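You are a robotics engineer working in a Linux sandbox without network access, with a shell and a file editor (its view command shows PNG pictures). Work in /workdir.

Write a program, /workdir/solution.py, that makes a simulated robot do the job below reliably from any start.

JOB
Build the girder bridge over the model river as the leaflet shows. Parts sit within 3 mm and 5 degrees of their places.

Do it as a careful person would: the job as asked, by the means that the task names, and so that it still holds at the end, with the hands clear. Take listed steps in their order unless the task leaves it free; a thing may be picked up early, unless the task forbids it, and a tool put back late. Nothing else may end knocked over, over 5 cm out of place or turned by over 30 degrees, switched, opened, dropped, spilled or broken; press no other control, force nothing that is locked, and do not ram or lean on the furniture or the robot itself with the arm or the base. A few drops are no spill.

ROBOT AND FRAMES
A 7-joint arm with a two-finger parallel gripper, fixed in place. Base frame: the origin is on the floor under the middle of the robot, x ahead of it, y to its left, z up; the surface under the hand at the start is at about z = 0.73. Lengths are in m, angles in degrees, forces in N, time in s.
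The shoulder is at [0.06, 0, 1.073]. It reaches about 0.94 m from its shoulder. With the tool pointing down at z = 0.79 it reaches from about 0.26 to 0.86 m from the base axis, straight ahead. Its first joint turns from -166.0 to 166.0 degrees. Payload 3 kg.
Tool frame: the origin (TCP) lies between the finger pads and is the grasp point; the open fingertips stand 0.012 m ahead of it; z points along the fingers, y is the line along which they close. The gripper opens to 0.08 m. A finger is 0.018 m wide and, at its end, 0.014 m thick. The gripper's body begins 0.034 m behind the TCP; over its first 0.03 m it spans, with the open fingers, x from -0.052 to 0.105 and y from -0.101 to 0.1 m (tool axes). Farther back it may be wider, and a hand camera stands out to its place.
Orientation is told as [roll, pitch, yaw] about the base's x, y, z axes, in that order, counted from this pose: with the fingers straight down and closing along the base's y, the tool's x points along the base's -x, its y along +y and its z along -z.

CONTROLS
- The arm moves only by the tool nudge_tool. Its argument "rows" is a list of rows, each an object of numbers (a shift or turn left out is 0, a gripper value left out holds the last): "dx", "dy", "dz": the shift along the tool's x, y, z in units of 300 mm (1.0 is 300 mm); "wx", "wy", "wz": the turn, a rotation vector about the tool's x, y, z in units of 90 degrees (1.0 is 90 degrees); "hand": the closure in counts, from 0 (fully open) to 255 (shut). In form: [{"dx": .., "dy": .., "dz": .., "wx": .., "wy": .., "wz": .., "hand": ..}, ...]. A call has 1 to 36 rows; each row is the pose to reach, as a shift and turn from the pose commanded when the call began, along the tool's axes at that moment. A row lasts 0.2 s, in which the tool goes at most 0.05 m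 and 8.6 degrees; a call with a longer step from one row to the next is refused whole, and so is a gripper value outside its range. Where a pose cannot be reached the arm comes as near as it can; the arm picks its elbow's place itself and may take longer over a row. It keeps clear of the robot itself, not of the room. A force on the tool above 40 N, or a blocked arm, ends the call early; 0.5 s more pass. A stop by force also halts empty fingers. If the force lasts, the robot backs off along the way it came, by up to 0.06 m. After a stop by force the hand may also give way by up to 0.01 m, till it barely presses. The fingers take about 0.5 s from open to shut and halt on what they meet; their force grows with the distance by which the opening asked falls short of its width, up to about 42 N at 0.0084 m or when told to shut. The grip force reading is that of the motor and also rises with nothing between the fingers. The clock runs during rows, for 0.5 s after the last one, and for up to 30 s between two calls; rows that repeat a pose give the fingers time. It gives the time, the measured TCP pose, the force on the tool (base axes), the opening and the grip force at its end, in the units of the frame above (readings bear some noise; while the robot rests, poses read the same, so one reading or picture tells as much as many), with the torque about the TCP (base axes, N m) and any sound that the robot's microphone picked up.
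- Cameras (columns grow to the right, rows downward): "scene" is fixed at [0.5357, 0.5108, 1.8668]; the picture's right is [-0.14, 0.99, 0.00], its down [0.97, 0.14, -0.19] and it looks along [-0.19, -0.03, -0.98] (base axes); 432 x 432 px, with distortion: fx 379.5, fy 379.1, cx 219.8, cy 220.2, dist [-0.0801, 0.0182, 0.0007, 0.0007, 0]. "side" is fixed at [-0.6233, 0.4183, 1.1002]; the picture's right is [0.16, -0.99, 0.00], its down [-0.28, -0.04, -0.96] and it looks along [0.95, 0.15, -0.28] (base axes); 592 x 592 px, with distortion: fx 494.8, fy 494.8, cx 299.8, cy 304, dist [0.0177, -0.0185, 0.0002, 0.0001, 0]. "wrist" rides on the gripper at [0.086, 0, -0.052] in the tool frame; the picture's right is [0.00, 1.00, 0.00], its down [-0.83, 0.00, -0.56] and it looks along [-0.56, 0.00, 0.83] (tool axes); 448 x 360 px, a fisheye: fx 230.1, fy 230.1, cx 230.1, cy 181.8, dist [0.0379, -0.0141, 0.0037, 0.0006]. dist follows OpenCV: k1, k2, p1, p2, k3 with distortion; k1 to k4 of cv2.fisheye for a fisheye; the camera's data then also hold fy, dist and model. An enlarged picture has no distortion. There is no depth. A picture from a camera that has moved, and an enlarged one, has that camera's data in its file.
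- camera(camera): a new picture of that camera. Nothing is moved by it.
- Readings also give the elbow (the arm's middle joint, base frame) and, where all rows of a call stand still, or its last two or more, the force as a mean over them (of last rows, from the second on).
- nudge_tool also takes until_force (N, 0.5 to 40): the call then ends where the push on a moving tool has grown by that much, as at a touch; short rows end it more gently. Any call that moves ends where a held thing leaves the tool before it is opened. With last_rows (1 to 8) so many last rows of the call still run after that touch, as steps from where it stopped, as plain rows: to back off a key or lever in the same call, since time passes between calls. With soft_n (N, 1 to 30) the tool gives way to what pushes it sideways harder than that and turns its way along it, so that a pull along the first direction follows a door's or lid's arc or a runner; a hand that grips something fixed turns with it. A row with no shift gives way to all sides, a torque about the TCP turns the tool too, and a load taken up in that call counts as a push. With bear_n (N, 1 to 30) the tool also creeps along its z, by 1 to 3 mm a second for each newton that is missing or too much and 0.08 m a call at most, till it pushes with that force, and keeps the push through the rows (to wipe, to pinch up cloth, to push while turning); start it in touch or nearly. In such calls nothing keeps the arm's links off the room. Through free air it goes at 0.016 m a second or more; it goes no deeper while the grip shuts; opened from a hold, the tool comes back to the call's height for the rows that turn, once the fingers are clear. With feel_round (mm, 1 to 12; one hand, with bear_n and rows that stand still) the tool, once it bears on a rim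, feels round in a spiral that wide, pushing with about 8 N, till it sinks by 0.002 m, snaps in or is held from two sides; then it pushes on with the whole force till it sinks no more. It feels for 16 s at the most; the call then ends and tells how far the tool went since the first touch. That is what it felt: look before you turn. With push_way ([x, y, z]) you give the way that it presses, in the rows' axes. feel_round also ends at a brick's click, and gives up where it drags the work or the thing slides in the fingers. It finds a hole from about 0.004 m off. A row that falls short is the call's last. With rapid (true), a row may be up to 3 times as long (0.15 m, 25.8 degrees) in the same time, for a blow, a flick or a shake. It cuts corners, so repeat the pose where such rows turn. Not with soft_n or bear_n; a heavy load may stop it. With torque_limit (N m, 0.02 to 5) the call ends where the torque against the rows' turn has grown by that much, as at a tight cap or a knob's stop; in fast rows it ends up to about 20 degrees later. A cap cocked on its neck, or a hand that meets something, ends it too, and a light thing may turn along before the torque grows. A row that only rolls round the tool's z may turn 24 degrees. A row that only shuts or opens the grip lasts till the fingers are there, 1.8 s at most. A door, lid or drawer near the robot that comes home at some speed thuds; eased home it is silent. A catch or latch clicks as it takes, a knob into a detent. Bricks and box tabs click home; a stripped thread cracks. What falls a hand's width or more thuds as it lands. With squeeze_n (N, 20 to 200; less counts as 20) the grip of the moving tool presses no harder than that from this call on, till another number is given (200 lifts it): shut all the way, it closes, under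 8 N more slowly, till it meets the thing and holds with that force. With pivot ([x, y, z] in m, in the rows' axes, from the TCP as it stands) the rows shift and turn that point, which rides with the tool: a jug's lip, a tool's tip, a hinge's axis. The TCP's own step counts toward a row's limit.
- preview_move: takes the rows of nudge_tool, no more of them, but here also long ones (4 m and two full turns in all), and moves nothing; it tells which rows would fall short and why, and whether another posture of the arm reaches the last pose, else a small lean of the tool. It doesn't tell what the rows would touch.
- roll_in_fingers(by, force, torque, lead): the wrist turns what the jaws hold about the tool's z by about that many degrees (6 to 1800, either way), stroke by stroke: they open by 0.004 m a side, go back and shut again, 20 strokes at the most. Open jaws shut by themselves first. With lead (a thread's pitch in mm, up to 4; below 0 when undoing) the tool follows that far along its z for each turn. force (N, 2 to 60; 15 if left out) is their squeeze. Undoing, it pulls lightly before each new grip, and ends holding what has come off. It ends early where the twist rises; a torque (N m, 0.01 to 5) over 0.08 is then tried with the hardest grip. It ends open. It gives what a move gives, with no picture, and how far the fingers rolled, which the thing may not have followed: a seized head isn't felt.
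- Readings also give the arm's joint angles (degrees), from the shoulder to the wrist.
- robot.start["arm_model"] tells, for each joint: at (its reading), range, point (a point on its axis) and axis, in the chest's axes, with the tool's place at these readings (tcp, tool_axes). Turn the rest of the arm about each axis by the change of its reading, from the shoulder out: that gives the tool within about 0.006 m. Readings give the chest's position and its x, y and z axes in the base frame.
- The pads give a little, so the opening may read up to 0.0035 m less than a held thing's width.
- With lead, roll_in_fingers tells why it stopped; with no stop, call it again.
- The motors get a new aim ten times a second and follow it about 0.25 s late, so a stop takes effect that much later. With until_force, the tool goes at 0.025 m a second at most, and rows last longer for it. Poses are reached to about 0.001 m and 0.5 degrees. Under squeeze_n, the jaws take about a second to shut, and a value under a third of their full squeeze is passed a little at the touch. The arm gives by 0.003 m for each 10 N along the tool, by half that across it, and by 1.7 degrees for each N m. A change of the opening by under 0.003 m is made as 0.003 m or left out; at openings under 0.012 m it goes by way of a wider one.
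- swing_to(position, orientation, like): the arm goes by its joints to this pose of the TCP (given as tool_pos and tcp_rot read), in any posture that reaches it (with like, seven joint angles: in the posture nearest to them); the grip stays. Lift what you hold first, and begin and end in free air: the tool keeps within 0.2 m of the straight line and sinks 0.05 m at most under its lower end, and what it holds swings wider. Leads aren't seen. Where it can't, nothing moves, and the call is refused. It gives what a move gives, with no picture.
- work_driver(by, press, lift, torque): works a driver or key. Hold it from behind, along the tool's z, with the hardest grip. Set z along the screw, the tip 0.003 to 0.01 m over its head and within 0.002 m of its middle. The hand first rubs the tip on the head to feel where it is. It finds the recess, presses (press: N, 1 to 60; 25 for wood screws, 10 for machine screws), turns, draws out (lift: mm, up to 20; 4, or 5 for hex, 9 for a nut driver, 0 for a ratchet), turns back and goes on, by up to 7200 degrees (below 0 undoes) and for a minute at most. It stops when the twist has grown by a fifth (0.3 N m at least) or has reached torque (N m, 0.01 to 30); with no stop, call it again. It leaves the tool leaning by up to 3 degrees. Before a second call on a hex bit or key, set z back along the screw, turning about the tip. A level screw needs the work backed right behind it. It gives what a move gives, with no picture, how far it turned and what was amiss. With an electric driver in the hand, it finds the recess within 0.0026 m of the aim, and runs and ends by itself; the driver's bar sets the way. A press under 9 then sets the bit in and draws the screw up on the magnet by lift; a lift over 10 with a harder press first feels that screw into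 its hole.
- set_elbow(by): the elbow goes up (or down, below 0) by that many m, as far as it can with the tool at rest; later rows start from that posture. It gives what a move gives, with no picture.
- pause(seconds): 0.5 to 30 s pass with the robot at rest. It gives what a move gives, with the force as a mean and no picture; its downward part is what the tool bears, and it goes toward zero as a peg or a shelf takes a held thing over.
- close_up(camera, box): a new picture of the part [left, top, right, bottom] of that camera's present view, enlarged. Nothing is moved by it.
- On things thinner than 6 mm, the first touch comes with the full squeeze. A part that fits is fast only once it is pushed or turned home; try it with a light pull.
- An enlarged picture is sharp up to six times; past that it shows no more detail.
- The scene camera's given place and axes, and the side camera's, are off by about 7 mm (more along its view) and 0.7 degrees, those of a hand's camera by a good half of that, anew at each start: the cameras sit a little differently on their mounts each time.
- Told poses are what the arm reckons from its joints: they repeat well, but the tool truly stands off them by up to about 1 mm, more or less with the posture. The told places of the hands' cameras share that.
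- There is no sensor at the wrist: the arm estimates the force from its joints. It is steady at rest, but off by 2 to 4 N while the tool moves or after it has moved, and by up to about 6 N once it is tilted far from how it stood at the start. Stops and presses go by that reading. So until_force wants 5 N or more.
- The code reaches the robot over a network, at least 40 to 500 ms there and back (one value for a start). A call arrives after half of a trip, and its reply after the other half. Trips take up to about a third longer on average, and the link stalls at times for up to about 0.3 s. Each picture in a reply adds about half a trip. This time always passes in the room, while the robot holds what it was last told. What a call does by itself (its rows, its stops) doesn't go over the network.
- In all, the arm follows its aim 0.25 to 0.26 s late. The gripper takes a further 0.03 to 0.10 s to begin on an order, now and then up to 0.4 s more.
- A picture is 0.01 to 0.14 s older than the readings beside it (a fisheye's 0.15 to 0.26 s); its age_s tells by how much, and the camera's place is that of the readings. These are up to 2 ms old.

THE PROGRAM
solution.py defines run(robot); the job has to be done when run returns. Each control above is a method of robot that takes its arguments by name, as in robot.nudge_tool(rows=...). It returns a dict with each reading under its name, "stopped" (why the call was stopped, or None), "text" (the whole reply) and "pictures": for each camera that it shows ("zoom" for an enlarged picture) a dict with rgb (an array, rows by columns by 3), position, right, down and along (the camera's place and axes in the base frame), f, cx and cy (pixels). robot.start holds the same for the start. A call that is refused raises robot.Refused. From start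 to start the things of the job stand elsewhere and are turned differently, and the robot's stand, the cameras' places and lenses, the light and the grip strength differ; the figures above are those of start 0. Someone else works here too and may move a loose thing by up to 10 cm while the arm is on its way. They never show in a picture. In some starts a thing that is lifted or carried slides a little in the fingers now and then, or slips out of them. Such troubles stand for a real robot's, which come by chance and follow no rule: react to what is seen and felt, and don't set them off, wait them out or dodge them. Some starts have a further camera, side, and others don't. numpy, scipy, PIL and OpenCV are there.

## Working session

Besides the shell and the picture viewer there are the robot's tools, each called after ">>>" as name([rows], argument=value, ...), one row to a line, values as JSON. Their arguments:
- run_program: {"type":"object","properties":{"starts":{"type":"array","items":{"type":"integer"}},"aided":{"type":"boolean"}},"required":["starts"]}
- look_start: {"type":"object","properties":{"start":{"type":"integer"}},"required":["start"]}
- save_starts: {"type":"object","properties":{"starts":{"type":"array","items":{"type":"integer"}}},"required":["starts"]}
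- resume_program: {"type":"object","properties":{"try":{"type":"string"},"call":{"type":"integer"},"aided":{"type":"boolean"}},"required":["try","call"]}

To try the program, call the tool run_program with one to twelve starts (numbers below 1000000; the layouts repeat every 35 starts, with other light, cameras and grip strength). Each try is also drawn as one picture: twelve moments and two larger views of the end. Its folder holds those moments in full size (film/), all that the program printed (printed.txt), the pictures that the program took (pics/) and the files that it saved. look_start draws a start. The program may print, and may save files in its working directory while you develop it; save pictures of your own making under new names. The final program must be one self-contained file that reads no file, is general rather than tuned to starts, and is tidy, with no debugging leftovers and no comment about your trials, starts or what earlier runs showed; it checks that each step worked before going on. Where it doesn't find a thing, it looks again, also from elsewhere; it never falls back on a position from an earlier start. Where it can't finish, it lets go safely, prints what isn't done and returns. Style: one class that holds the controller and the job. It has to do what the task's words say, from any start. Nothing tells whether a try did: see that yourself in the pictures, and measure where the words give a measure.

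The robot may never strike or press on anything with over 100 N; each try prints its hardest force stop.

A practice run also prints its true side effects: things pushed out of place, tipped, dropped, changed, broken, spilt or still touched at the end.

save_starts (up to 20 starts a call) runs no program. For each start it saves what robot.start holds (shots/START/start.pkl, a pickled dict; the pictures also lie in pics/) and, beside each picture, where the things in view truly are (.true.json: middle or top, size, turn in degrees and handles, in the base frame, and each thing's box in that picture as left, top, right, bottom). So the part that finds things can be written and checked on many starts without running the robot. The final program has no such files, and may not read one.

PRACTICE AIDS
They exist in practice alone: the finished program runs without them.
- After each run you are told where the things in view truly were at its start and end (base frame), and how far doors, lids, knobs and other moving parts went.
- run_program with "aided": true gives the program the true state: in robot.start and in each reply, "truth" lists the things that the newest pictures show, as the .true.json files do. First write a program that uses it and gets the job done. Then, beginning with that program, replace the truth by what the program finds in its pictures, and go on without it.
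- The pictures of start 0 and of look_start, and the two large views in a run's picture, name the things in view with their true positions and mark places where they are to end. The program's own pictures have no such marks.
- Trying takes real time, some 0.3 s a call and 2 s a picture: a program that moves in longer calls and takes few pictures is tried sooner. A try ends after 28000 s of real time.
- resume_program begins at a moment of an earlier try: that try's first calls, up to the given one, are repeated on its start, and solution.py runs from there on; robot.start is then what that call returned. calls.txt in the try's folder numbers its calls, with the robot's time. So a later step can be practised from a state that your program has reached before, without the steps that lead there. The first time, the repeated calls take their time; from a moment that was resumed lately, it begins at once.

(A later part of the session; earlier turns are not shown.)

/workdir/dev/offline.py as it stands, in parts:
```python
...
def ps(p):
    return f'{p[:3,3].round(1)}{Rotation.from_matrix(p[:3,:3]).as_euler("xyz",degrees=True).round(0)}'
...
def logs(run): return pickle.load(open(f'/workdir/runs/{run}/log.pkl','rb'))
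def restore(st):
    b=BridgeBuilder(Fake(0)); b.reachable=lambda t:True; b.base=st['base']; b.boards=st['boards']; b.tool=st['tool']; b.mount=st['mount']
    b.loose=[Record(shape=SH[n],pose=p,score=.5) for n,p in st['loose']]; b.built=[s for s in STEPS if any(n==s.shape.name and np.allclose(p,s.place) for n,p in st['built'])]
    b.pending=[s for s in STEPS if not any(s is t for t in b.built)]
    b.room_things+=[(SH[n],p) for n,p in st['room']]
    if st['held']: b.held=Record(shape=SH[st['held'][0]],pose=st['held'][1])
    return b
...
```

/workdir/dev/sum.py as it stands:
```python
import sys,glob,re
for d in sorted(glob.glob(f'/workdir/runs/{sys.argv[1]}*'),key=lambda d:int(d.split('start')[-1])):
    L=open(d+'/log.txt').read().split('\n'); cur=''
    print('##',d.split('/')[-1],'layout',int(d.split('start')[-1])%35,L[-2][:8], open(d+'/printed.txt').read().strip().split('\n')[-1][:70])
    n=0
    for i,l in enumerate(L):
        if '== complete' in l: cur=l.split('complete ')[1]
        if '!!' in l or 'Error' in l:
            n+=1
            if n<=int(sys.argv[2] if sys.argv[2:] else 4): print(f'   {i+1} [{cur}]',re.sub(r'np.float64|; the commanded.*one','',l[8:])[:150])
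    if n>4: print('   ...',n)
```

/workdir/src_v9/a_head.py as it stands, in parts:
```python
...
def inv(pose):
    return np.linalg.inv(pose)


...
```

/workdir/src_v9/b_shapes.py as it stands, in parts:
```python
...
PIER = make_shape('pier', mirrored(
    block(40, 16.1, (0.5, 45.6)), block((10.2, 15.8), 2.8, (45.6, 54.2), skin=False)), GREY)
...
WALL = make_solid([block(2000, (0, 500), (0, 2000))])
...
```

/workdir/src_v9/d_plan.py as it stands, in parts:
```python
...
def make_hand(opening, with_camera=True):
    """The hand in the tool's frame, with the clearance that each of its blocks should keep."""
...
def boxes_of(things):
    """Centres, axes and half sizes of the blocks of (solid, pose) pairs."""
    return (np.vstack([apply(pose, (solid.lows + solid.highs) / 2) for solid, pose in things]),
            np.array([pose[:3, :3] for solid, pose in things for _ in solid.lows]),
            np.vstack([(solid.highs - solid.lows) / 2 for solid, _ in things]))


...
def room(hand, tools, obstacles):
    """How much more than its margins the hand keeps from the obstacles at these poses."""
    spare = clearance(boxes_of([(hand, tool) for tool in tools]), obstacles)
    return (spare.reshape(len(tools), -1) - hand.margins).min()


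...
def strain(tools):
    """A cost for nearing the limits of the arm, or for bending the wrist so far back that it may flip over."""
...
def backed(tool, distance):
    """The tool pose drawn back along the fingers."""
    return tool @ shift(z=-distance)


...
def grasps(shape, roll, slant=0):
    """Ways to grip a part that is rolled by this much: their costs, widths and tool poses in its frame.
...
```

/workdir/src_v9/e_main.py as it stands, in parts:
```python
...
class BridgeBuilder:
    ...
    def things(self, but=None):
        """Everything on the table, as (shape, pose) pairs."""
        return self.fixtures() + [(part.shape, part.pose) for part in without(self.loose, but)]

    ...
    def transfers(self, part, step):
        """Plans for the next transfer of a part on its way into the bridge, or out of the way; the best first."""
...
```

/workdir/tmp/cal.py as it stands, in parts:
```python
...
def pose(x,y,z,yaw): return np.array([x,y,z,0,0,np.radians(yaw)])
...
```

```bash
cd /workdir; python dev/sum.py 041; python dev/err.py 041; grep -v '#' runs/041_start1053/log.txt | head -90 | cut -c1-200; grep preview runs/041_start1053/log.txt | head -20 | cut -c1-250
```

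```text
## 041_start1006 layout 26 [  627]  The bridge is built.
## 041_start1007 layout 27 [  795]  The bridge is built.
   91 [pier 1] !! pick the fingers did not close on the pier []
   342 [cross beam 8] !! go the cross beam has slipped from the fingers []
   486 [railing 11] !! build_in the railing does not seem to sit right [0.79, 0.73, 0.62, 0.47, 0.62, 0.49, 0.48, 0.56]
## 041_start1014 layout 34 [  976]  The bridge is built.
   352 [cross beam 8] !! go the cross beam has slipped from the fingers []
## 041_start1018 layout 3 [  808]  The bridge is built.
## 041_start1025 layout 10 [  633]  The bridge is built.
## 041_start1029 layout 14 [  690]  The bridge is built.
## 041_start1053 layout 3 [  319]  KeyError: 'dev abort: too many troubles on one step'
   72 [pier 1] !! approach there is no way to grip the pier []
   83 [pier 1] !! approach there is no way to grip the pier []
   93 [pier 1] !! approach there is no way to grip the pier []
   116 [pier 1] !! approach there is no way to grip the pier []
   ... 8
## 041_start1067 layout 17 [  699]  The bridge is built.
## 041_start1068 layout 18 [  700]  The bridge is built.
   321 [cross beam 9] !! approach the cross beam is not where it was [0.42, 0.44, 0.39, 0.33, 0.26, 0.26, 0.27, 0.22]
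## 041_start1077 layout 27 [  815]  The bridge is built.
   231 [girder 5] !! go the girder has slipped from the fingers []
   403 [cross beam 9] !! go the cross beam has slipped from the fingers []
041_start100 pie(0,1)(0,1) cap(0,0)(-1,1) gir(0,0)(-1,0) bea(-1,0)(-1,0)(-1,1)(0,0) rai(0,1)(0,1) dec(0,0) max 1.7
041_start100 pie(-1,1)(1,-1) cap(0,0)(0,-1) gir(1,-1)(-1,0) bea(0,-2)(0,-1)(0,0)(0,1) rai(1,-1)(-3,-1) dec(0,-1) max 3.5
041_start101 pie(0,0)(-1,-1) cap(1,0)(0,-2) gir(0,-1)(1,-1) bea(1,0)(0,-1)(1,-1)(0,-1) rai(0,-2)(0,-2) dec(0,-1) max 1.9
041_start101 pie(0,0)(0,1) cap(0,0)(0,1) gir(0,0)(0,1) bea(0,1)(0,0)(0,1)(0,0) rai(0,2)(0,1) dec(1,1) max 1.9
041_start102 pie(0,0)(-1,0) cap(0,0)(-1,0) gir(0,-1)(0,0) bea(0,-1)(0,-1)(0,-1)(0,-1) rai(0,-1)(0,-1) dec(0,-1) max 1.5
041_start102 pie(1,1)(0,0) cap(0,0)(1,0) gir(1,0)(2,0) bea(1,-1)(2,0)(1,0)(1,0) rai(1,0)(2,0) dec(0,0) max 2.3
041_start106 pie(0,1)(0,0) cap(0,1)(0,0) gir(-1,1)(-1,0) bea(-1,1)(-1,1)(0,1)(-1,1) rai(0,1)(0,1) dec(0,1) max 1.6
041_start106 pie(0,0)(0,0) cap(-1,1)(0,0) gir(-1,0)(1,0) bea(0,0)(0,0)(0,0)(0,0) rai(1,1)(1,1) dec(0,0) max 1.3
041_start107 pie(0,-1)(1,1) cap(0,-1)(0,1) gir(1,-1)(0,0) bea(0,-2)(0,0)(0,-1)(0,1) rai(1,0)(-2,-1) dec(1,-1) max 2.3
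[   24]   mount [3 -5.5 11.5 0.1 0.1 -0.3] [426.3 446.6 730.2][0 0 77.5] m=0.66
[  134]   loose girder [727.1 298.8 738.3][0.8 -0.3 -44.6] 0.94
[  134]   loose cross beam [275.9 622.4 737.8][2.2 0 -51.7] 0.7
[  134]   loose cross beam [206.6 566.4 738][2.1 1.2 -83.3] 0.72
[  134]   loose girder [258.1 765.8 738.7][1 0 -43.9] 0.9
[  134]   loose cross beam [598.4 178.9 737.9][-0.1 0.5 125.7] 0.69
[  134]   loose track [652.1 221.6 738.5][0.2 0 -44.4] 0.65
[  134]   loose cap [554.3 86.2 737.4][4.3 9.3 -126.8] 0.57
[  134]   loose pier [141.8 646.5 738.1][-0.3 -0.4 130.2] 0.65
[  134]   loose pier [786 80.4 731.3][0.1 0.5 -126.1] 0.56
[  134]   loose cap [120.3 512.4 736.8][8 -4 -19.3] 0.54
[  134]   loose cross beam [482.9 231.8 737.1][97.2 -0.5 -131.3] 0.64
[  134]   loose railing [697.7 268.3 738.4][-0.2 -0.3 -44.5] 0.79
[  134]   loose railing [229 735.1 738.5][-0.2 0.1 -43.9] 0.69
[  134]   fixed leaflet [717.5 536.1 741.6][59.7 -1.9 -39.1]
[  134]   fixed wall [850.2 14.3 729.5][0 0 -134.5]
[  134]   fixed board [177.1 681.7 729.5][0 0 -43.9]
[  134]   fixed board [645.4 215.4 729.4][0 0 -44.5]
[  134] == complete pier 0
[  145]   plan 0.20 grasp [0 0 37.6][180 0 180] open 46.2 direct
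[  154]   locate pier 1.0 [-1 0.2 0.6 0.3 0.1 -0.1] [142.2 645.6 738.7][0 -0.3 130.1] m=0.67/0.33 n=390
[  167]   hold [1 0 -0.4 0.5 -0.1 -0.2] m=0.77/0.20 n=188
[  168]   base [-0.1 -0.2 0.1 0 -0.1 0] m=0.62
[  171]   hold [0.1 0 0 0.1 0 0] m=0.80/0.22 n=196
[  171]   base [-0.2 0.2 0.6 0 0 0.2] m=0.61
[  182]   base [0.2 -0.1 0.1 -0.1 0 -0.2] m=0.62
[  182]   misfit pier 0.31 [0 -0.1 0.8 -0.1 -0.5 0] [408 363.5 746.7][-0.2 -0.6 167.5] m=0.62/0.27 n=332
[  182] == complete pier 1
[  189] !! approach there is no way to grip the pier []
[  189] == recover 1
[  194] == rescan 1
[  204] == complete pier 1
[  212] !! approach there is no way to grip the pier []
[  212] == recover 1
[  216] == rescan 1
[  225] == complete pier 1
[  232] !! approach there is no way to grip the pier []
[  232] == recover 1
[  237] == rescan 1
[  248] == rescan 1
[  257] == rescan 1
[  266] == complete pier 1
[  273] !! approach there is no way to grip the pier []
[  273] == recover 1
[  278] == rescan 1
[  286] == complete pier 1
[  296] !! approach there is no way to grip the pier []
[  296] == recover 1
[  302] == rescan 1
[  310] == complete pier 1
[  319] !! approach there is no way to grip the pier []
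[  319] Traceback (most recent call last):
  File "solution.py", line 1694, in run
    _DEV(b) if '_DEV' in globals() else b.run()
                                        ~~~~~^^
  File "solution.py", line 1603, in run
    stage()
    ~~~~~^^
  File "solution.py", line 1601, in <lambda>
    for stage in (lambda: (self.survey(), self.build()), self.free_hand):
                                          ~~~~~~~~~~^^
  File "solution.py", line 1589, in build
    self.recover(thorough=setbacks % 3 == 0)
    ~~~~~~~~~~~~^^^^^^^^^^^^^^^^^^^^^^^^^^^^
  File "solution.py", line 1702, in _recover
    if _NREC[n] > 5: raise KeyError('dev abort: too many troubles on one step')
                     ^^^^^^^^^^^^^^^^^^^^^^^^^^^^^^^^^^^^^^^^^^^^^^^^^^^^^^^^^^
KeyError: 'dev abort: too many troubles on one step'

[  319] end
```

```bash
cd /workdir; grep -v '#' runs/041_start1018/log.txt | head -60 | cut -c1-200; cat dev/offline.py; cat dev/ed.py
```

```text
[   22]   mount [-0.5 -4.4 -2 -0.1 0.1 -0.2] [427.8 447.2 730.5][0 0 77.6] m=0.66
[  132]   loose girder [259.4 766.6 738.4][0.8 0 -43.7] 0.98
[  132]   loose girder [728.4 299.4 739.6][0.8 -0.5 -44.5] 0.95
[  132]   loose cross beam [277.5 623 737.2][1.9 -0.3 -51.6] 0.7
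[  132]   loose cross beam [208.2 566.6 736.9][1.7 0.5 -83.3] 0.71
[  132]   loose cross beam [600.3 179.4 738.1][-0.1 0.8 125.8] 0.69
[  132]   loose track [653.7 222.3 739.2][-0.2 0.4 135.7] 0.67
[  132]   loose cap [556.4 86.4 737.4][5.4 9.2 -126.7] 0.5
[  132]   loose pier [787.6 81.6 733][-0.1 0.6 -126.1] 0.59
[  132]   loose cap [121.8 512.3 735.8][7.5 -4.3 -19.1] 0.46
[  132]   loose cross beam [484.3 232.3 735.9][97.4 -0.4 -131.1] 0.64
[  132]   loose pier [142.6 646.5 737.5][0.3 -0.4 130.3] 0.59
[  132]   loose railing [699.4 269 739.4][0.1 -0.4 -44.4] 0.78
[  132]   loose railing [229.9 735.8 738.5][-0.4 0.1 -43.7] 0.66
[  132]   fixed wall [853.9 13.9 730.1][0.1 0 -134.4]
[  132]   fixed board [178.4 682 729.8][0.1 0 -43.7]
[  132]   fixed board [647.2 216 729.8][0 -0.1 -44.4]
[  132] == complete pier 0
[  143]   plan 0.20 grasp [0 0 37.6][180 0 180] open 46.2 direct
[  151]   locate pier 1.0 [-0.6 0.5 1 -0.5 0.2 0] [142.6 645.7 738.4][-0.2 -0.2 130.3] m=0.64/0.32 n=393
[  165]   hold [0.3 0 -0.7 0 -0.3 0] m=0.71/0.27 n=290
[  165]   base [-0.2 0.6 0.2 0 0 0] m=0.66
[  168]   hold [0 0 0 0 0.1 0] m=0.72/0.29 n=299
[  168]   base [0.7 -0.4 -0.6 0 0 0] m=0.64
[  177]   base [-0.6 0.4 0.9 -0.1 0 0] m=0.63
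[  178]   misfit pier 0.29 [0.2 0.1 0.8 -0.1 -0.4 0.5] [408.7 364.1 746.6][-0.2 -0.3 168.1] m=0.60/0.26 n=329
[  178] == complete pier 1
[  181]   plan 7.78 grasp [-28 0 40][-170 -20 0] open 46.2 direct
[  186]   locate pier 1.0 [3.6 1.5 -2.2 1.8 -0.6 -0.5] [786.7 77.9 730.7][1.7 0 -126.6] m=0.64/0.26 n=353
[  192]   plan 8.61 grasp [-28 0 40][-170 -20 0] open 46.2 direct
[  199]   locate pier 1.0 [0.1 1.2 0.3 1.7 0.1 -0.2] [786.8 77.6 730.5][1.9 0.1 -126.7] m=0.64/0.26 n=353
[  211]   hold [1.5 0 -2.4 -0.6 -0.9 -0.6] m=0.67/0.22 n=249
[  211]   base [-0.5 -1.4 0.4 0.1 0.1 -0.1] m=0.67
[  214]   hold [0 0 0 -0.4 0 -0.2] m=0.70/0.22 n=244
[  214]   base [0.4 0 -0.8 0 0 0] m=0.75
[  221]   base [0.3 -0.3 0.8 0.1 0 0] m=0.65
[  221]   misfit pier 0.31 [0.1 0.3 0.8 0.5 -0.4 0] [447.2 529.8 747.2][0.4 -0.5 167.5] m=0.64/0.24 n=279
[  221] == complete cap 2
[  222]   plan 0.11 grasp [0 0 13.5][180 0 0] open 52.0 direct
[  227]   locate cap 1.0 [-0.9 0 1.4 2.1 0.2 0.1] [120.7 512.5 737.1][9.6 -4.2 -19] m=0.59/0.27 n=803
[  237]   hold [-0.2 0 -0.4 0.2 0.3 0] m=0.71/0.27 n=809
[  238]   base [-0.2 1.6 -0.6 -0.1 0 0.1] m=0.68
[  241]   hold [0 0 0 0 0 0] m=0.72/0.27 n=809
[  241]   base [0.1 0.4 0.5 0 0 0] m=0.68
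[  250]   base [0.1 -0.1 0.1 0 0.1 -0.1] m=0.63
[  250]   misfit cap 0.15 [0.2 0.1 0.1 -0.2 -0.5 0.2] [408.4 364.6 792.5][-0.1 -0.4 167.6] m=0.65/0.31 n=784
[  250] == complete cap 3
[  251]   plan 1.33 grasp [-14 0 14.9][180 -10 0] open 52.0 direct
[  257]   locate cap 1.0 [0.7 -2.6 1 -4 0.7 -0.2] [553.7 87.3 738][1.4 9.9 -126.8] m=0.60/0.26 n=790
[  257]   plan 0.12 grasp [0 0 13.5][180 0 0] open 52.0 direct
[  262]   locate cap 1.0 [-0.2 -0.2 -0.2 -0.4 0.4 0] [553.7 87.6 737.9][1 10.2 -126.8] m=0.63/0.27 n=804
[  274]   hold [0.5 0 -0.8 0.8 0.5 -0.2] m=0.72/0.26 n=768
[  274]   base [-0.6 -2.2 -0.5 0 -0.1 0.3] m=0.66
[  278]   hold [0 0 -0.1 0.2 -0.1 0] m=0.72/0.26 n=767
[  278]   base [-0.1 0.2 -0.2 0 0 0] m=0.66
[  287]   base [0.2 0 0.3 -0.1 -0.1 0] m=0.63
[  287]   misfit cap 0.14 [0.1 0 0.2 -0.2 -0.5 0] [446.9 529.7 792.2][-0.3 -0.4 167.7] m=0.64/0.30 n=783
[  287] == complete girder 4
[  288]   plan 0.14 grasp [0 0 30][180 0 0] open 20.0 direct
[  294]   locate girder 1.0 [2.2 -0.6 -1.2 0.7 0.1 0.1] [729.6 297.4 738.3][1.6 -0.3 -44.4] m=0.72/0.41 n=919
import sys; sys.path.insert(0,'/workdir/dev')
from vis import *; from truth import truth
G=load(); globals().update({k:v for k,v in G.items() if not k.startswith('__')})
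NAMES={'stone pier':(PIER,90),'pier cap':(CAP,90),'cross beam':(BEAM,90),'plate girder':(GIRDER,0),'bridge railing':(RAILING,0),'track deck':(TRACK,0),'river base':(BASE,0)}
def true_pose(t):
    """approximate: tilt direction unknown"""
    sh,dy=NAMES[t['name']]; c=np.array(t['centre'])*1000
    up=Y if t['tilt']>60 else Z
    p=shift(*c[:2])@turn(Z,t['yaw']+dy)@resting(sh,90*up[1],0,0)
    p[2,3]+=c[2]-apply(p,sh.middle)[2]
    return sh,p
class Fake:
    Refused=ValueError
    def __init__(s,i): s.start=pickle.load(open(f'/workdir/shots/{i}/start.pkl','rb'))
def world(i):
    b=BridgeBuilder(Fake(i)); T=truth(i); b.reachable=lambda tools:True
    for t in T:
        if t['name']=='river base': b.base=levelled(true_pose(t)[1])
        elif t['name'] in NAMES:
            sh,p=true_pose(t); b.loose.append(Record(shape=sh,pose=p,tilt=t['tilt'],score=.7))
            if sh is GIRDER: b.boards.append(board_under(p))
        elif 'leaflet' in t['name']:
            b.room_things.append((LEAFLET,shift(*np.array(t['centre'])*1000)@turn(Z,t['yaw'])@shift(0,-96.5,-133)@LEAFLET_LEAN))
    r=min(b.boards,key=lambda p:heading(p[:3,3]-SHOULDER))
    s=np.sign(r[:3,0]@(r[:3,3]-b.base[:3,3]))
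    b.room_things.append((WALL,r@turn(Z,-90*s)@shift(0,288,0)))
    return b
def ps(p):
    return f'{p[:3,3].round(1)}{Rotation.from_matrix(p[:3,:3]).as_euler("xyz",degrees=True).round(0)}'
SH={s.name:s for s in (BASE,PIER,CAP,GIRDER,BEAM,TRACK,RAILING,BOARD,LEAFLET)}; SH['wall']=WALL
def logs(run): return pickle.load(open(f'/workdir/runs/{run}/log.pkl','rb'))
def restore(st):
    b=BridgeBuilder(Fake(0)); b.reachable=lambda t:True; b.base=st['base']; b.boards=st['boards']; b.tool=st['tool']; b.mount=st['mount']
    b.loose=[Record(shape=SH[n],pose=p,score=.5) for n,p in st['loose']]; b.built=[s for s in STEPS if any(n==s.shape.name and np.allclose(p,s.place) for n,p in st['built'])]
    b.pending=[s for s in STEPS if not any(s is t for t in b.built)]
    b.room_things+=[(SH[n],p) for n,p in st['room']]
    if st['held']: b.held=Record(shape=SH[st['held'][0]],pose=st['held'][1])
    return b
def view_of(P):
    pic=P['pic'] if P['pic']['rgb'].ndim==3 else dict(P['pic'],rgb=cv2.imdecode(P['pic']['rgb'],1))
    v=make_view(pic,P['mount']); v.hand=[(make_hand(P['width'],False),P['tool'])] if P['call']>1 else []; return v
def show(run,ids,out='/workdir/tmp/a.png',cols=3,scale=1,fits=False,bare=False):
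    ims=[]
    for r,i in ([(run,i) for i in ids] if run else ids):
        P,F=logs(r); v=view_of(P[i]); st=next((P[k]['state'] for k in list(range(i,len(P)))+list(range(i,0,-1)) if 'state' in P[k])); b=restore(st)
        T=[t for t in b.things() if t[0] is not BOARD]+(b.load(P[i]['tool']) if b.held else [])
        if fits: T=[(SH[f[1]],f[2],f'{f[3]:.2f}',(0,0,255)) for f in F if f[0]==i and f[1] in SH]
        im=draw(G,v,[] if bare else T,scale,others=[] if fits else T); cv2.putText(im,f'{r} {i} {P[i]["where"]}',(3,12),0,.4,(0,255,255)); ims.append(im)
    tile(ims,cols,out)
if __name__=='__main__':
  for i in map(int,sys.argv[1:]) if sys.argv[1:] else range(35):
    b=world(i); out=[]; t0=time.time()
    for step in STEPS:
        for n in range(4):
            c=[p for p in b.loose if p.shape is step.shape]
            if not c: out.append('none'); b.built.append(step); break
            part=max(c,key=lambda part: part.pose[2, 2] - gap(part.pose, b.base @ step.place)[0] / 2000)
            plan=b.plan_for(part,step)
            if not plan: out.append(f'FAIL:{step.shape.name}'); b.loose=[p for p in b.loose if p is not part]; b.built.append(step); break
            b.tool=plan.goal@plan.grasp
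            pitch=np.degrees(np.arccos(-b.tool[2,2]))
            out.append(f'{step.shape.name[:2]}{"" if plan.step else "S"}:{plan.cost:.1f}'+(f'/p{pitch:.0f}' if pitch>1 else ''))
            if plan.step: b.loose=[p for p in b.loose if p is not part]; b.built.append(step); break
            part.pose=plan.goal
    print(i,' '.join(out),f'{time.time()-t0:.0f}s',flush=True)
def sub(f,a,b):
    f='/workdir/'+(f if '/' in f else 'src/'+{'a':'a_head','b':'b_shapes','c':'c_vision','d':'d_plan','e':'e_main'}[f]+'.py'); s=open(f).read(); assert s.count(a)==1,(f,s.count(a),a); open(f,'w').write(s.replace(a,b))
def span(f,a,b,new):
    f='/workdir/'+(f if '/' in f else 'src/'+{'a':'a_head','b':'b_shapes','c':'c_vision','d':'d_plan','e':'e_main'}[f]+'.py'); s=open(f).read(); i=s.index(a); j=s.index(b,i+1) if b else len(s); open(f,'w').write(s[:i]+new+s[j:])
```

```bash
cd /workdir; sed -n '440,540p' runs/041_start1007/log.txt | cut -c1-190
```

```text
[  630]   misfit track 0.13 [0.1 0 0.2 -0.1 -0.1 0.1] [281.4 484.4 830][0 -0.1 42.6] m=0.74/0.32 n=1419
[  630] == complete railing 11
[  632]   plan 1.49 grasp [42 0 30][180 0 0] open 19.0 direct
[  634]   #351 nudge 18 [] t=514.1 [620.3 307.3 843.4] [28.1, 0.2, 132.0] e [0.5 0.8 1.1 0.3 0 0] F [0 2 -1] w 18.7 q [49 1 75 -6 83 -99] 
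[  635]   #352 pic 93 creep [0.5 -0.5 -0.3 0 -0.1 0]
[  636]   #353 nudge 8 [] t=516.5 [591.8 281.7 824.9] [0.6, 0.0, 131.7] e [0.1 0.6 0.2 -0.1 -0.1 0.2] F [-1 2 2] w 18.7 q [31 3 115 -3 35 -102] 
[  636]   #354 pic 94 creep [0.2 -0.2 -0.1 0.1 0 0]
[  637]   locate railing 1.0 [-0.2 -0.7 0.2 0 0.2 0] [563.2 310.7 739.6][-0.1 0.1 -48.1] m=0.71/0.21 n=934
[  638]   #355 nudge 2 [] t=518.1 [591.3 280.3 813.8] [0.1, 0.2, 131.7] e [0.6 0.5 0.6 0 0.1 0.3] F [-1 1 0] w 18.7 q [32 3 116 -3 33 -102] 
[  640]   #356 nudge 5 ['until'] t=520.5 [590 280.6 769.7] [0.0, -0.1, 132.1] e [0.3 0.9 0.1 0.2 0.1 0.1] F [0 2 0] w 18.7 q [37 2 114 -3 28 -102] 
[  641]   #357 nudge 2 ['squee'] t=521.7 [589.8 280.5 769.6] [0.0, -0.1, 132.1] e [0.2 1.2 0.2 0.2 0.1 0.1] F [0 2 0] w 5.0 q [37 2 114 -3 28 -102] 
[  642]   #358 nudge 4 [] t=523.0 [590.1 280.4 791] [0.0, -0.1, 132.1] e [0.4 1.1 0.8 0.2 0.1 0.1] F [-1 2 0] w 5.0 q [34 3 115 -3 30 -102] 
[  647]   #359 nudge 18 [] t=527.3 [281.3 424.6 899.6] [0.2, 0.6, 42.8] e [0.7 -0.1 -0.1 -0.1 0.2 -0.2] F [-1 1 -1] w 5.0 q [5 -2 141 1 34 19] 
[  648]   #360 pic 95 creep [-0.6 -0.6 -0.2 -0.1 0 0]
[  648]   #361 pic 96 creep [-0.1 -0.1 0 0 0 0]
[  649]   hold [0 0 -0.2 0.3 0.2 -0.1] m=0.73/0.22 n=334
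[  650]   base [0.8 0.9 0.6 0 0 0.1] m=0.67
[  653]   #362 nudge 3 ['until'] t=530.4 [282 425.1 875.1] [0.4, -0.3, 42.3] e [0.2 -0.2 0.3 0 0.2 0] F [-1 1 2] w 5.0 q [8 -2 142 1 29 19] 
[  653]   #363 pic 97 creep [0 0.2 -0.3 0.1 -0.1 0]
[  654]   #364 pic 98 creep [0.1 0.1 0 0 0 0]
[  655]   hold [0 0 0 0 0 0] m=0.74/0.23 n=334
[  655]   base [-0.1 0.2 0.6 0 0 0] m=0.64
[  657]   #365 nudge 2 [] t=532.8 [281.7 425 873.7] [0.4, -0.3, 42.4] e [-0.2 -0.1 0.4 0.1 0.1 0.1] F [0 1 0] w 5.0 q [8 -2 142 1 29 19] 
[  659]   #366 nudge 2 ['until'] t=533.8 [281.4 424.7 862.8] [0.8, -0.5, 42.3] e [-0.1 0 0 -0.2 -0.1 0.3] F [0 1 1] w 5.0 q [10 -1 142 2 27 18] 
[  659]   #367 pic 99 creep [-0.5 -0.1 0.4 -0.1 0 0]
[  660]   base [0.5 -0.2 -0.5 0 0 0] m=0.62
[  665]   #368 nudge 2 [] t=535.8 [280.1 423.8 862.7] [0.8, -0.5, 42.3] e [0.1 0.3 0.1 -0.2 -0.1 0.3] F [0 2 0] w 5.0 q [10 -1 142 2 27 19] 
[  666]   #369 pic 100 creep [0.3 0 0 0 0 0]
[  667]   base [0.2 0.2 -0.5 0 0 -0.1] m=0.63
[  681]   #370 nudge 2 [] t=537.7 [279.6 422.1 862.6] [0.8, -0.4, 42.4] e [0.6 -0.3 0.2 -0.2 0 0.2] F [-1 0 1] w 5.0 q [10 -1 143 2 27 19] 
[  681]   #371 pic 101 creep [-0.1 0.2 0.1 0 0 0.1]
[  682]   base [0.6 -0.1 -0.2 0 0 -0.1] m=0.62
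[  690]   #372 nudge 2 [] t=539.8 [278.9 422.2 862.6] [0.8, -0.5, 42.3] e [0 0.2 0.2 -0.2 -0.1 0.3] F [0 1 1] w 5.0 q [10 -1 143 2 27 19] 
[  694]   #373 nudge 2 [] t=541.0 [278.9 422.2 862.6] [0.8, -0.5, 42.3] e [0 0.2 0.2 -0.2 -0.1 0.3] F [-1 1 1] w 25.0 q [10 -1 143 2 27 19] 
[  695]   #374 nudge 5 [] t=542.6 [278.8 421.2 917.9] [0.8, -0.5, 42.4] e [0.4 0.1 -0.1 -0.2 -0.1 0.2] F [0 0 -1] w 25.0 q [2 -1 142 1 35 19] 
[  695]   #375 pic 102 creep [-0.1 -0.3 -0.1 0 0.1 0]
[  697]   #377 nudge 8 [] t=545.1 [251.7 450.9 937.9] [-27.3, -0.3, 42.4] e [0.3 0.3 -0.1 -0.1 0.2 0] F [0 0 1] w 25.0 q [9 3 128 -27 62 49] 
[  698]   #378 pic 103 creep [0.1 -0.2 0.3 0 0.1 0]
[  699]   base [0.2 -0.4 0.3 0 0 -0.1] m=0.63
[  700]   misfit railing 1.13 [-3.1 -0.1 0.7 -0.2 -0.1 0] [309.3 449.5 831.7][-0.2 -0.1 42.3] m=0.65/0.17 n=934
[  702]   #380 nudge 6 [] t=549.3 [285.3 481.7 943.8] [-27.7, -0.1, 42.4] e [-0.2 0.3 0.6 -0.2 0 0] F [0 1 -1] w 25.0 q [14 2 119 -27 64 46] 
[  703]   #381 pic 104 creep [0.4 -0.1 0 0.1 -0.1 0]
[  704]   #382 nudge 8 [] t=551.6 [311.9 451.7 924.3] [0.2, -0.1, 42.1] e [0.2 -0.5 0.6 -0.2 -0.1 0.2] F [-1 1 1] w 25.0 q [7 3 134 0 39 19] 
[  705]   #383 pic 105 creep [-0.4 0.4 -0.5 0 0 0]
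[  707]   base [-0.2 0 0.2 0 0 0] m=0.63
[  707]   misfit railing 1.06 [-2.8 -0.1 0.9 -0.4 0 0] [309.3 449.6 832.1][-0.3 0 42.3] m=0.64/0.17 n=894
[  707] !! build_in the railing does not seem to sit right [0.79, 0.73, 0.62, 0.47, 0.62, 0.49, 0.48, 0.56]
[  707] == recover 12
[  710]   #384 nudge 2 [] t=555.2 [311.8 451.7 924.3] [0.1, -0.1, 42.1] e [0.3 -0.5 0.6 -0.1 -0.1 0.2] F [-1 1 1] w 32.0 q [7 3 134 0 39 19] 
[  710]   #385 nudge 1 [] t=556.0 [311.9 451.7 924.3] [0.1, -0.1, 42.1] e [0.2 -0.5 0.6 -0.1 -0.1 0.2] F [-1 1 1] w 32.0 q [7 3 134 0 39 19] 
[  710] == rescan 12
[  712]   #387 nudge 7 [] t=558.5 [292.3 416 994.9] [0.2, -0.9, 61.0] e [0.2 -0.2 0.3 -0.1 0 0.1] F [-1 1 -1] w 80.0 q [-7 4 139 1 47 -1] 
[  712]   #388 pic 106 creep [0.1 -0.3 0.3 -0.1 0 0]
[  713]   #390 nudge 8 [] t=560.9 [341.6 505.1 990.6] [0.0, 20.9, 61.0] e [0.1 -0.5 0.5 -0.1 -0.1 0] F [-1 1 0] w 80.0 q [22 0 98 0 81 0] 
[  714]   #391 pic 107 creep [0.5 0.3 -0.2 0 0.1 0]
[  716]   base [-0.1 0.3 -0.8 0 0 0.1] m=0.64
[  716]   misfit track 0.22 [-0.2 0.2 -0.1 0.7 -0.2 0] [280.5 485 829.3][0.7 -0.2 42.3] m=0.72/0.36 n=1535
[  717]   misfit railing 0.97 [-2.5 -0.1 0.8 0.1 -0.3 0] [309.3 449.9 831.2][0.2 -0.3 42.3] m=0.75/0.24 n=1037
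[  717]   misfit railing inf [18.1 -1.5 2.9 1.4 -1 -0.3] [265 529.2 833.5][1.5 -1 42] m=0.05/-0.03 n=1182
[  718] == complete railing 12
[  720]   plan 1.45 grasp [42 0 30][180 0 0] open 19.0 direct
[  723]   #394 nudge 18 [] t=570.1 [121.7 710.9 844] [-28.1, 0.0, 144.1] e [0 -1 0.1 0.1 -0.1 0.2] F [0 1 0] w 18.6 q [39 0 102 -46 19 -18] 
[  724]   #395 pic 108 creep [0.3 0.6 0 0.1 0.1 -0.1]
[  725]   #396 nudge 8 [] t=572.4 [144.1 742.2 823.1] [0.2, 0.0, 144.5] e [0.7 -0.3 0.5 0 -0.2 -0.2] F [-1 2 0] w 18.6 q [56 20 73 -20 55 -51] 
[  726]   #397 pic 109 creep [-0.4 0 -0.3 0.1 -0.1 0.1]
[  726]   locate railing 1.0 [0 -0.8 1.3 0.3 0.1 0] [110.4 765.9 740.1][0.4 0 -35.9] m=0.68/0.20 n=874
[  727]   #398 nudge 2 [] t=574.0 [144.2 742.5 815.5] [0.1, 0.0, 143.9] e [0.7 -0.7 -0.7 0 -0.2 0.1] F [0 1 1] w 18.6 q [56 20 73 -21 54 -51] 
[  728]   #399 nudge 5 ['until'] t=576.4 [143.2 742.2 768.6] [0.1, 0.0, 144.0] e [0 -0.4 0 0.1 -0.2 0.3] F [0 2 0] w 18.6 q [62 19 71 -22 52 -50] 
[  730]   #400 nudge 2 ['squee'] t=577.6 [143.3 742.2 768.9] [0.1, 0.0, 144.5] e [0.1 -0.4 -0.3 0.1 -0.2 -0.2] F [-1 1 0] w 5.0 q [61 19 71 -22 52 -51] 
[  731]   #401 nudge 4 [] t=579.0 [143.7 741.8 790.5] [0.1, 0.0, 144.4] e [0.7 -0.3 0.1 0.1 -0.2 -0.1] F [-1 0 0] w 5.0 q [59 20 72 -21 53 -51] 
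[  736]   #402 nudge 19 [] t=583.4 [218.8 492 897] [-0.2, 0.3, 42.3] e [0.4 0.1 0.4 0.1 0 0] F [-1 2 1] w 5.0 q [11 5 134 -2 36 31] 
[  737]   #403 nudge 2 [] t=584.4 [220.7 490.6 896] [0.3, 0.2, 42.3] e [0.3 0.5 0.2 0.1 0.3 0.1] F [0 1 0] w 5.0 q [11 5 134 -1 35 30] 
[  737]   #404 pic 110 creep [-0.2 -0.9 0.1 -0.1 -0.1 -0.1]
[  738]   #405 pic 111 creep [0 0 0.1 0 0 0]
[  738]   hold [-0.7 0 -0.7 -0.2 -0.2 -0.2] m=0.64/0.18 n=334
[  739]   base [-0.2 -0.5 0.9 -0.1 0.1 -0.2] m=0.60
[  742]   #406 nudge 3 ['until'] t=587.6 [220.9 490.4 874.7] [0.1, 0.0, 41.9] e [-0.3 0 -0.3 -0.2 0 0.1] F [-1 2 1] w 5.0 q [13 5 134 -2 32 31] 
[  743]   #407 pic 112 creep [-0.3 0.4 0.1 -0.1 0 0]
[  743]   #408 pic 113 creep [0 0 0 0 0 0]
[  744]   hold [-0.6 0 1.7 0.1 0.6 0.1] m=0.73/0.22 n=334
[  745]   base [0.4 0 0 0 0 0] m=0.59
[  747]   #409 nudge 1 ['until'] t=590.2 [219.5 489.9 875.4] [0.0, -0.5, 41.9] e [-0.2 0.2 0.3 -0.3 -0.2 0.3] F [0 1 0] w 5.0 q [13 5 135 -3 32 32] 
[  747]   #410 pic 114 creep [0.4 -0.3 -0.3 0.1 0 0]
[  748]   #411 pic 115 creep [0 0 0 0 0 0]
[  748]   hold [-0.4 0 1 0 0.4 0] m=0.74/0.23 n=334
[  749]   base [-0.4 -0.3 -0.1 0 0 -0.1] m=0.60
[  751]   #412 nudge 2 [] t=593.0 [219.6 489.8 875.3] [-0.1, -0.5, 41.9] e [-0.3 0.2 -0.3 -0.2 0 0.3] F [0 1 0] w 5.0 q [13 5 135 -3 32 32] 
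[  756]   #413 nudge 2 ['until'] t=594.0 [219.6 489.9 862.8] [-0.1, -0.5, 41.9] e [-0.4 0.3 0.2 -0.1 0.3 0.4] F [0 0 0] w 5.0 q [15 5 135 -3 30 32] 
[  757]   #414 pic 116 creep [-0.1 0.3 0.1 -0.1 0 0]
[  757]   base [0.2 0.1 0.2 0 -0.1 -0.1] m=0.59
[  772]   #415 nudge 2 [] t=596.5 [219.4 489.8 863] [-0.2, -0.9, 41.9] e [-0.2 0.4 0 0 -0.1 0.4] F [0 0 1] w 25.0 q [14 5 135 -4 30 33] 
[  773]   #416 nudge 5 [] t=598.0 [219.3 489.2 917.6] [0.0, -0.5, 41.9] e [0.1 0 0.2 -0.1 -0.1 0.4] F [0 1 -1] w 25.0 q [8 6 134 -2 38 31] 
[  774]   #417 pic 117 creep [-0.1 -0.2 0.2 0.1 0 0]
[  775]   #419 nudge 8 [] t=600.6 [192.2 520.1 938.6] [-28.2, -0.5, 42.1] e [-0.6 0.2 -0.6 0.1 -0.1 0.2] F [1 0 2] w 25.0 q [18 6 114 -25 69 54] 
[  775]   #420 pic 118 creep [0.2 -0.2 0.3 -0.1 0.1 0.1]
[  778]   base [-0.5 0.2 -0.2 0.1 0 0.2] m=0.60
[  780]   misfit railing 0.27 [-0.4 0 0.2 0 -0.3 0] [250.4 517.5 831.5][0 -0.3 42] m=0.64/0.17 n=926
[  784]   #422 nudge 10 [] t=607.8 [264.5 447.2 994.6] [0.1, -1.1, 65.4] e [0.4 -0.1 -0.4 0.1 -0.2 0.4] F [-1 0 0] w 80.0 q [-4 2 136 0 47 0] 
[  785]   #423 pic 119 creep [-0.1 0.5 -0.4 0 0 0]
[  786]   #425 nudge 8 [] t=610.3 [306.4 540.7 989.9] [0.4, 21.1, 65.9] e [0.4 -0.6 0.2 -0.2 -0.1 0.1] F [0 1 -1] w 80.0 q [25 -1 93 1 83 -1] 
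[  786]   #426 pic 120 creep [0.3 0 0.1 0 0 -0.1]
```

```bash
cd /workdir; cat > tmp/p3.py <<'EOF'
import sys; sys.path.insert(0,'/workdir/dev')
from offline import *
for run in ('041_start1053','041_start1018'):
    P,_=logs(run)
    st=[p['state'] for p in P if 'state' in p and len(p['state']['built'])==1][0]
    b=restore(st)
    part=[p for p in b.loose if p.shape is PIER][0]
    print(run, ps(part.pose), [(n,ps(p)) for n,p in st['room']])
    wall=[p for s,p in b.room_things if s is WALL][0]
    print('pier in wall frame', ps(inv(wall)@part.pose))
    c,w,poses=grasps(PIER,0)
    picks=part.pose@poses
    rows=[]
    for k in range(len(c)):
        r=[room(make_hand(w[k]+7),[picks[k],backed(picks[k],30)],boxes_of([t])) for t in b.things()+b.room_things]
        names=[getattr(t[0],'name','solid') for t in b.things()+b.room_things]
        rows.append((min(r),names[int(np.argmin(r))],c[k],float(strain(picks[k])),float(strain(backed(picks[k],55))),ps(poses[k])))
    rows.sort(key=lambda r:-min(r[0],0)+r[2]/10+r[3]/10)
    for r in rows[:10]: print('  ',r)
    print([ (round(p.cost,1),ps(p.grasp)) for p in b.transfers(part,b.pending[0])[:3]])
EOF
python tmp/p3.py
```

```text
041_start1053 [786.   80.4 731.3][   0.    1. -126.] [('leaflet', '[717.5 536.1 741.6][ 60.  -2. -39.]'), ('wall', '[850.2  14.3 729.5][   0.   -0. -134.]')]
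pier in wall frame [ -2.2 -92.1   1.8][0. 1. 8.]
   (np.float64(-3.6918006631611178), 'solid', np.float64(3.966666666666667), 0.7115229319247381, 0.9169627685685194, '[-28.   0.  40.][-170.  -20.    0.]')
   (np.float64(-3.690127947681887), 'solid', np.float64(4.716666666666667), 0.6810307226846154, 0.9020505104024418, '[-28.    0.   42.5][-170.  -20.    0.]')
   (np.float64(-3.68845523220277), 'solid', np.float64(5.466666666666667), 0.6512739139387899, 0.887882873114099, '[-28.   0.  45.][-170.  -20.    0.]')
   (np.float64(-3.6867825167235395), 'solid', np.float64(6.216666666666667), 0.6222536433246736, 0.8744604027419219, '[-28.    0.   47.5][-170.  -20.    0.]')
   (np.float64(-4.32546692933137), 'solid', np.float64(5.4), 2.0672167929935577, 102.9308513026604, '[-14.    0.   45.5][-170.  -30.    0.]')
   (np.float64(-4.3237942138523096), 'solid', np.float64(6.15), 2.03842681688811, 102.91639604432011, '[-14.   0.  48.][-170.  -30.    0.]')
   (np.float64(-5.076639396674935), 'solid', np.float64(3.6333333333333333), 0.0, 0.0, '[-28.   0.  39.][-170.  -10.    0.]')
   (np.float64(-5.074966681195761), 'solid', np.float64(4.383333333333333), 0.0, 0.0, '[-28.    0.   41.5][-170.  -10.    0.]')
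   (np.float64(-5.073293965716587), 'solid', np.float64(5.133333333333333), 0.0, 0.0, '[-28.   0.  44.][-170.  -10.    0.]')
   (np.float64(-5.071621250237413), 'solid', np.float64(5.883333333333333), 0.0, 0.0, '[-28.    0.   46.5][-170.  -10.    0.]')
[]
041_start1018 [787.6  81.6 733. ][  -0.    1. -126.] [('wall', '[853.9  13.9 730.1][   0.    0. -134.]')]
pier in wall frame [ -2.1 -94.7   2.9][-0.  1.  8.]
   (np.float64(-1.5517002200199528), 'solid', np.float64(3.966666666666667), 0.8535730826235408, 1.0755577219378172, '[-28.   0.  40.][-170.  -20.    0.]')
   (np.float64(-1.5627157758461436), 'solid', np.float64(4.716666666666667), 0.8240541993429152, 1.0615747821915704, '[-28.    0.   42.5][-170.  -20.    0.]')
   (np.float64(-1.5737313316724482), 'solid', np.float64(5.466666666666667), 0.7952696339127101, 1.0483346124938748, '[-28.   0.  45.][-170.  -20.    0.]')
   (np.float64(-1.5847468874985822), 'solid', np.float64(6.216666666666667), 0.7672204824017683, 1.0358377204293845, '[-28.    0.   47.5][-170.  -20.    0.]')
   (np.float64(-2.9178419375126907), 'solid', np.float64(3.6333333333333333), 0.0, 0.0, '[-28.   0.  39.][-170.  -10.    0.]')
   (np.float64(-2.928857493338768), 'solid', np.float64(4.383333333333333), 0.0, 0.0, '[-28.    0.   41.5][-170.  -10.    0.]')
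   (np.float64(-2.9398730491649587), 'solid', np.float64(5.133333333333333), 0.0, 0.0, '[-28.   0.  44.][-170.  -10.    0.]')
   (np.float64(-2.9508886049911496), 'solid', np.float64(5.883333333333333), 0.0, 0.0, '[-28.    0.   46.5][-170.  -10.    0.]')
   (np.float64(-3.5712034456380053), 'solid', np.float64(3.5666666666666664), 0.0, 0.17545773580728982, '[-14.   0.  40.][-170.  -20.    0.]')
   (np.float64(-3.5822190014641393), 'solid', np.float64(4.316666666666666), 0.0, 0.16114473682249772, '[-14.    0.   42.5][-170.  -20.    0.]')
[(np.float64(7.8), '[-28.   0.  40.][-170.  -20.    0.]'), (np.float64(7.8), '[-28.   0.  39.][-170.  -10.    0.]'), (np.float64(7.9), '[-28.   0.  40.][-170.  -20.    0.]')]
```

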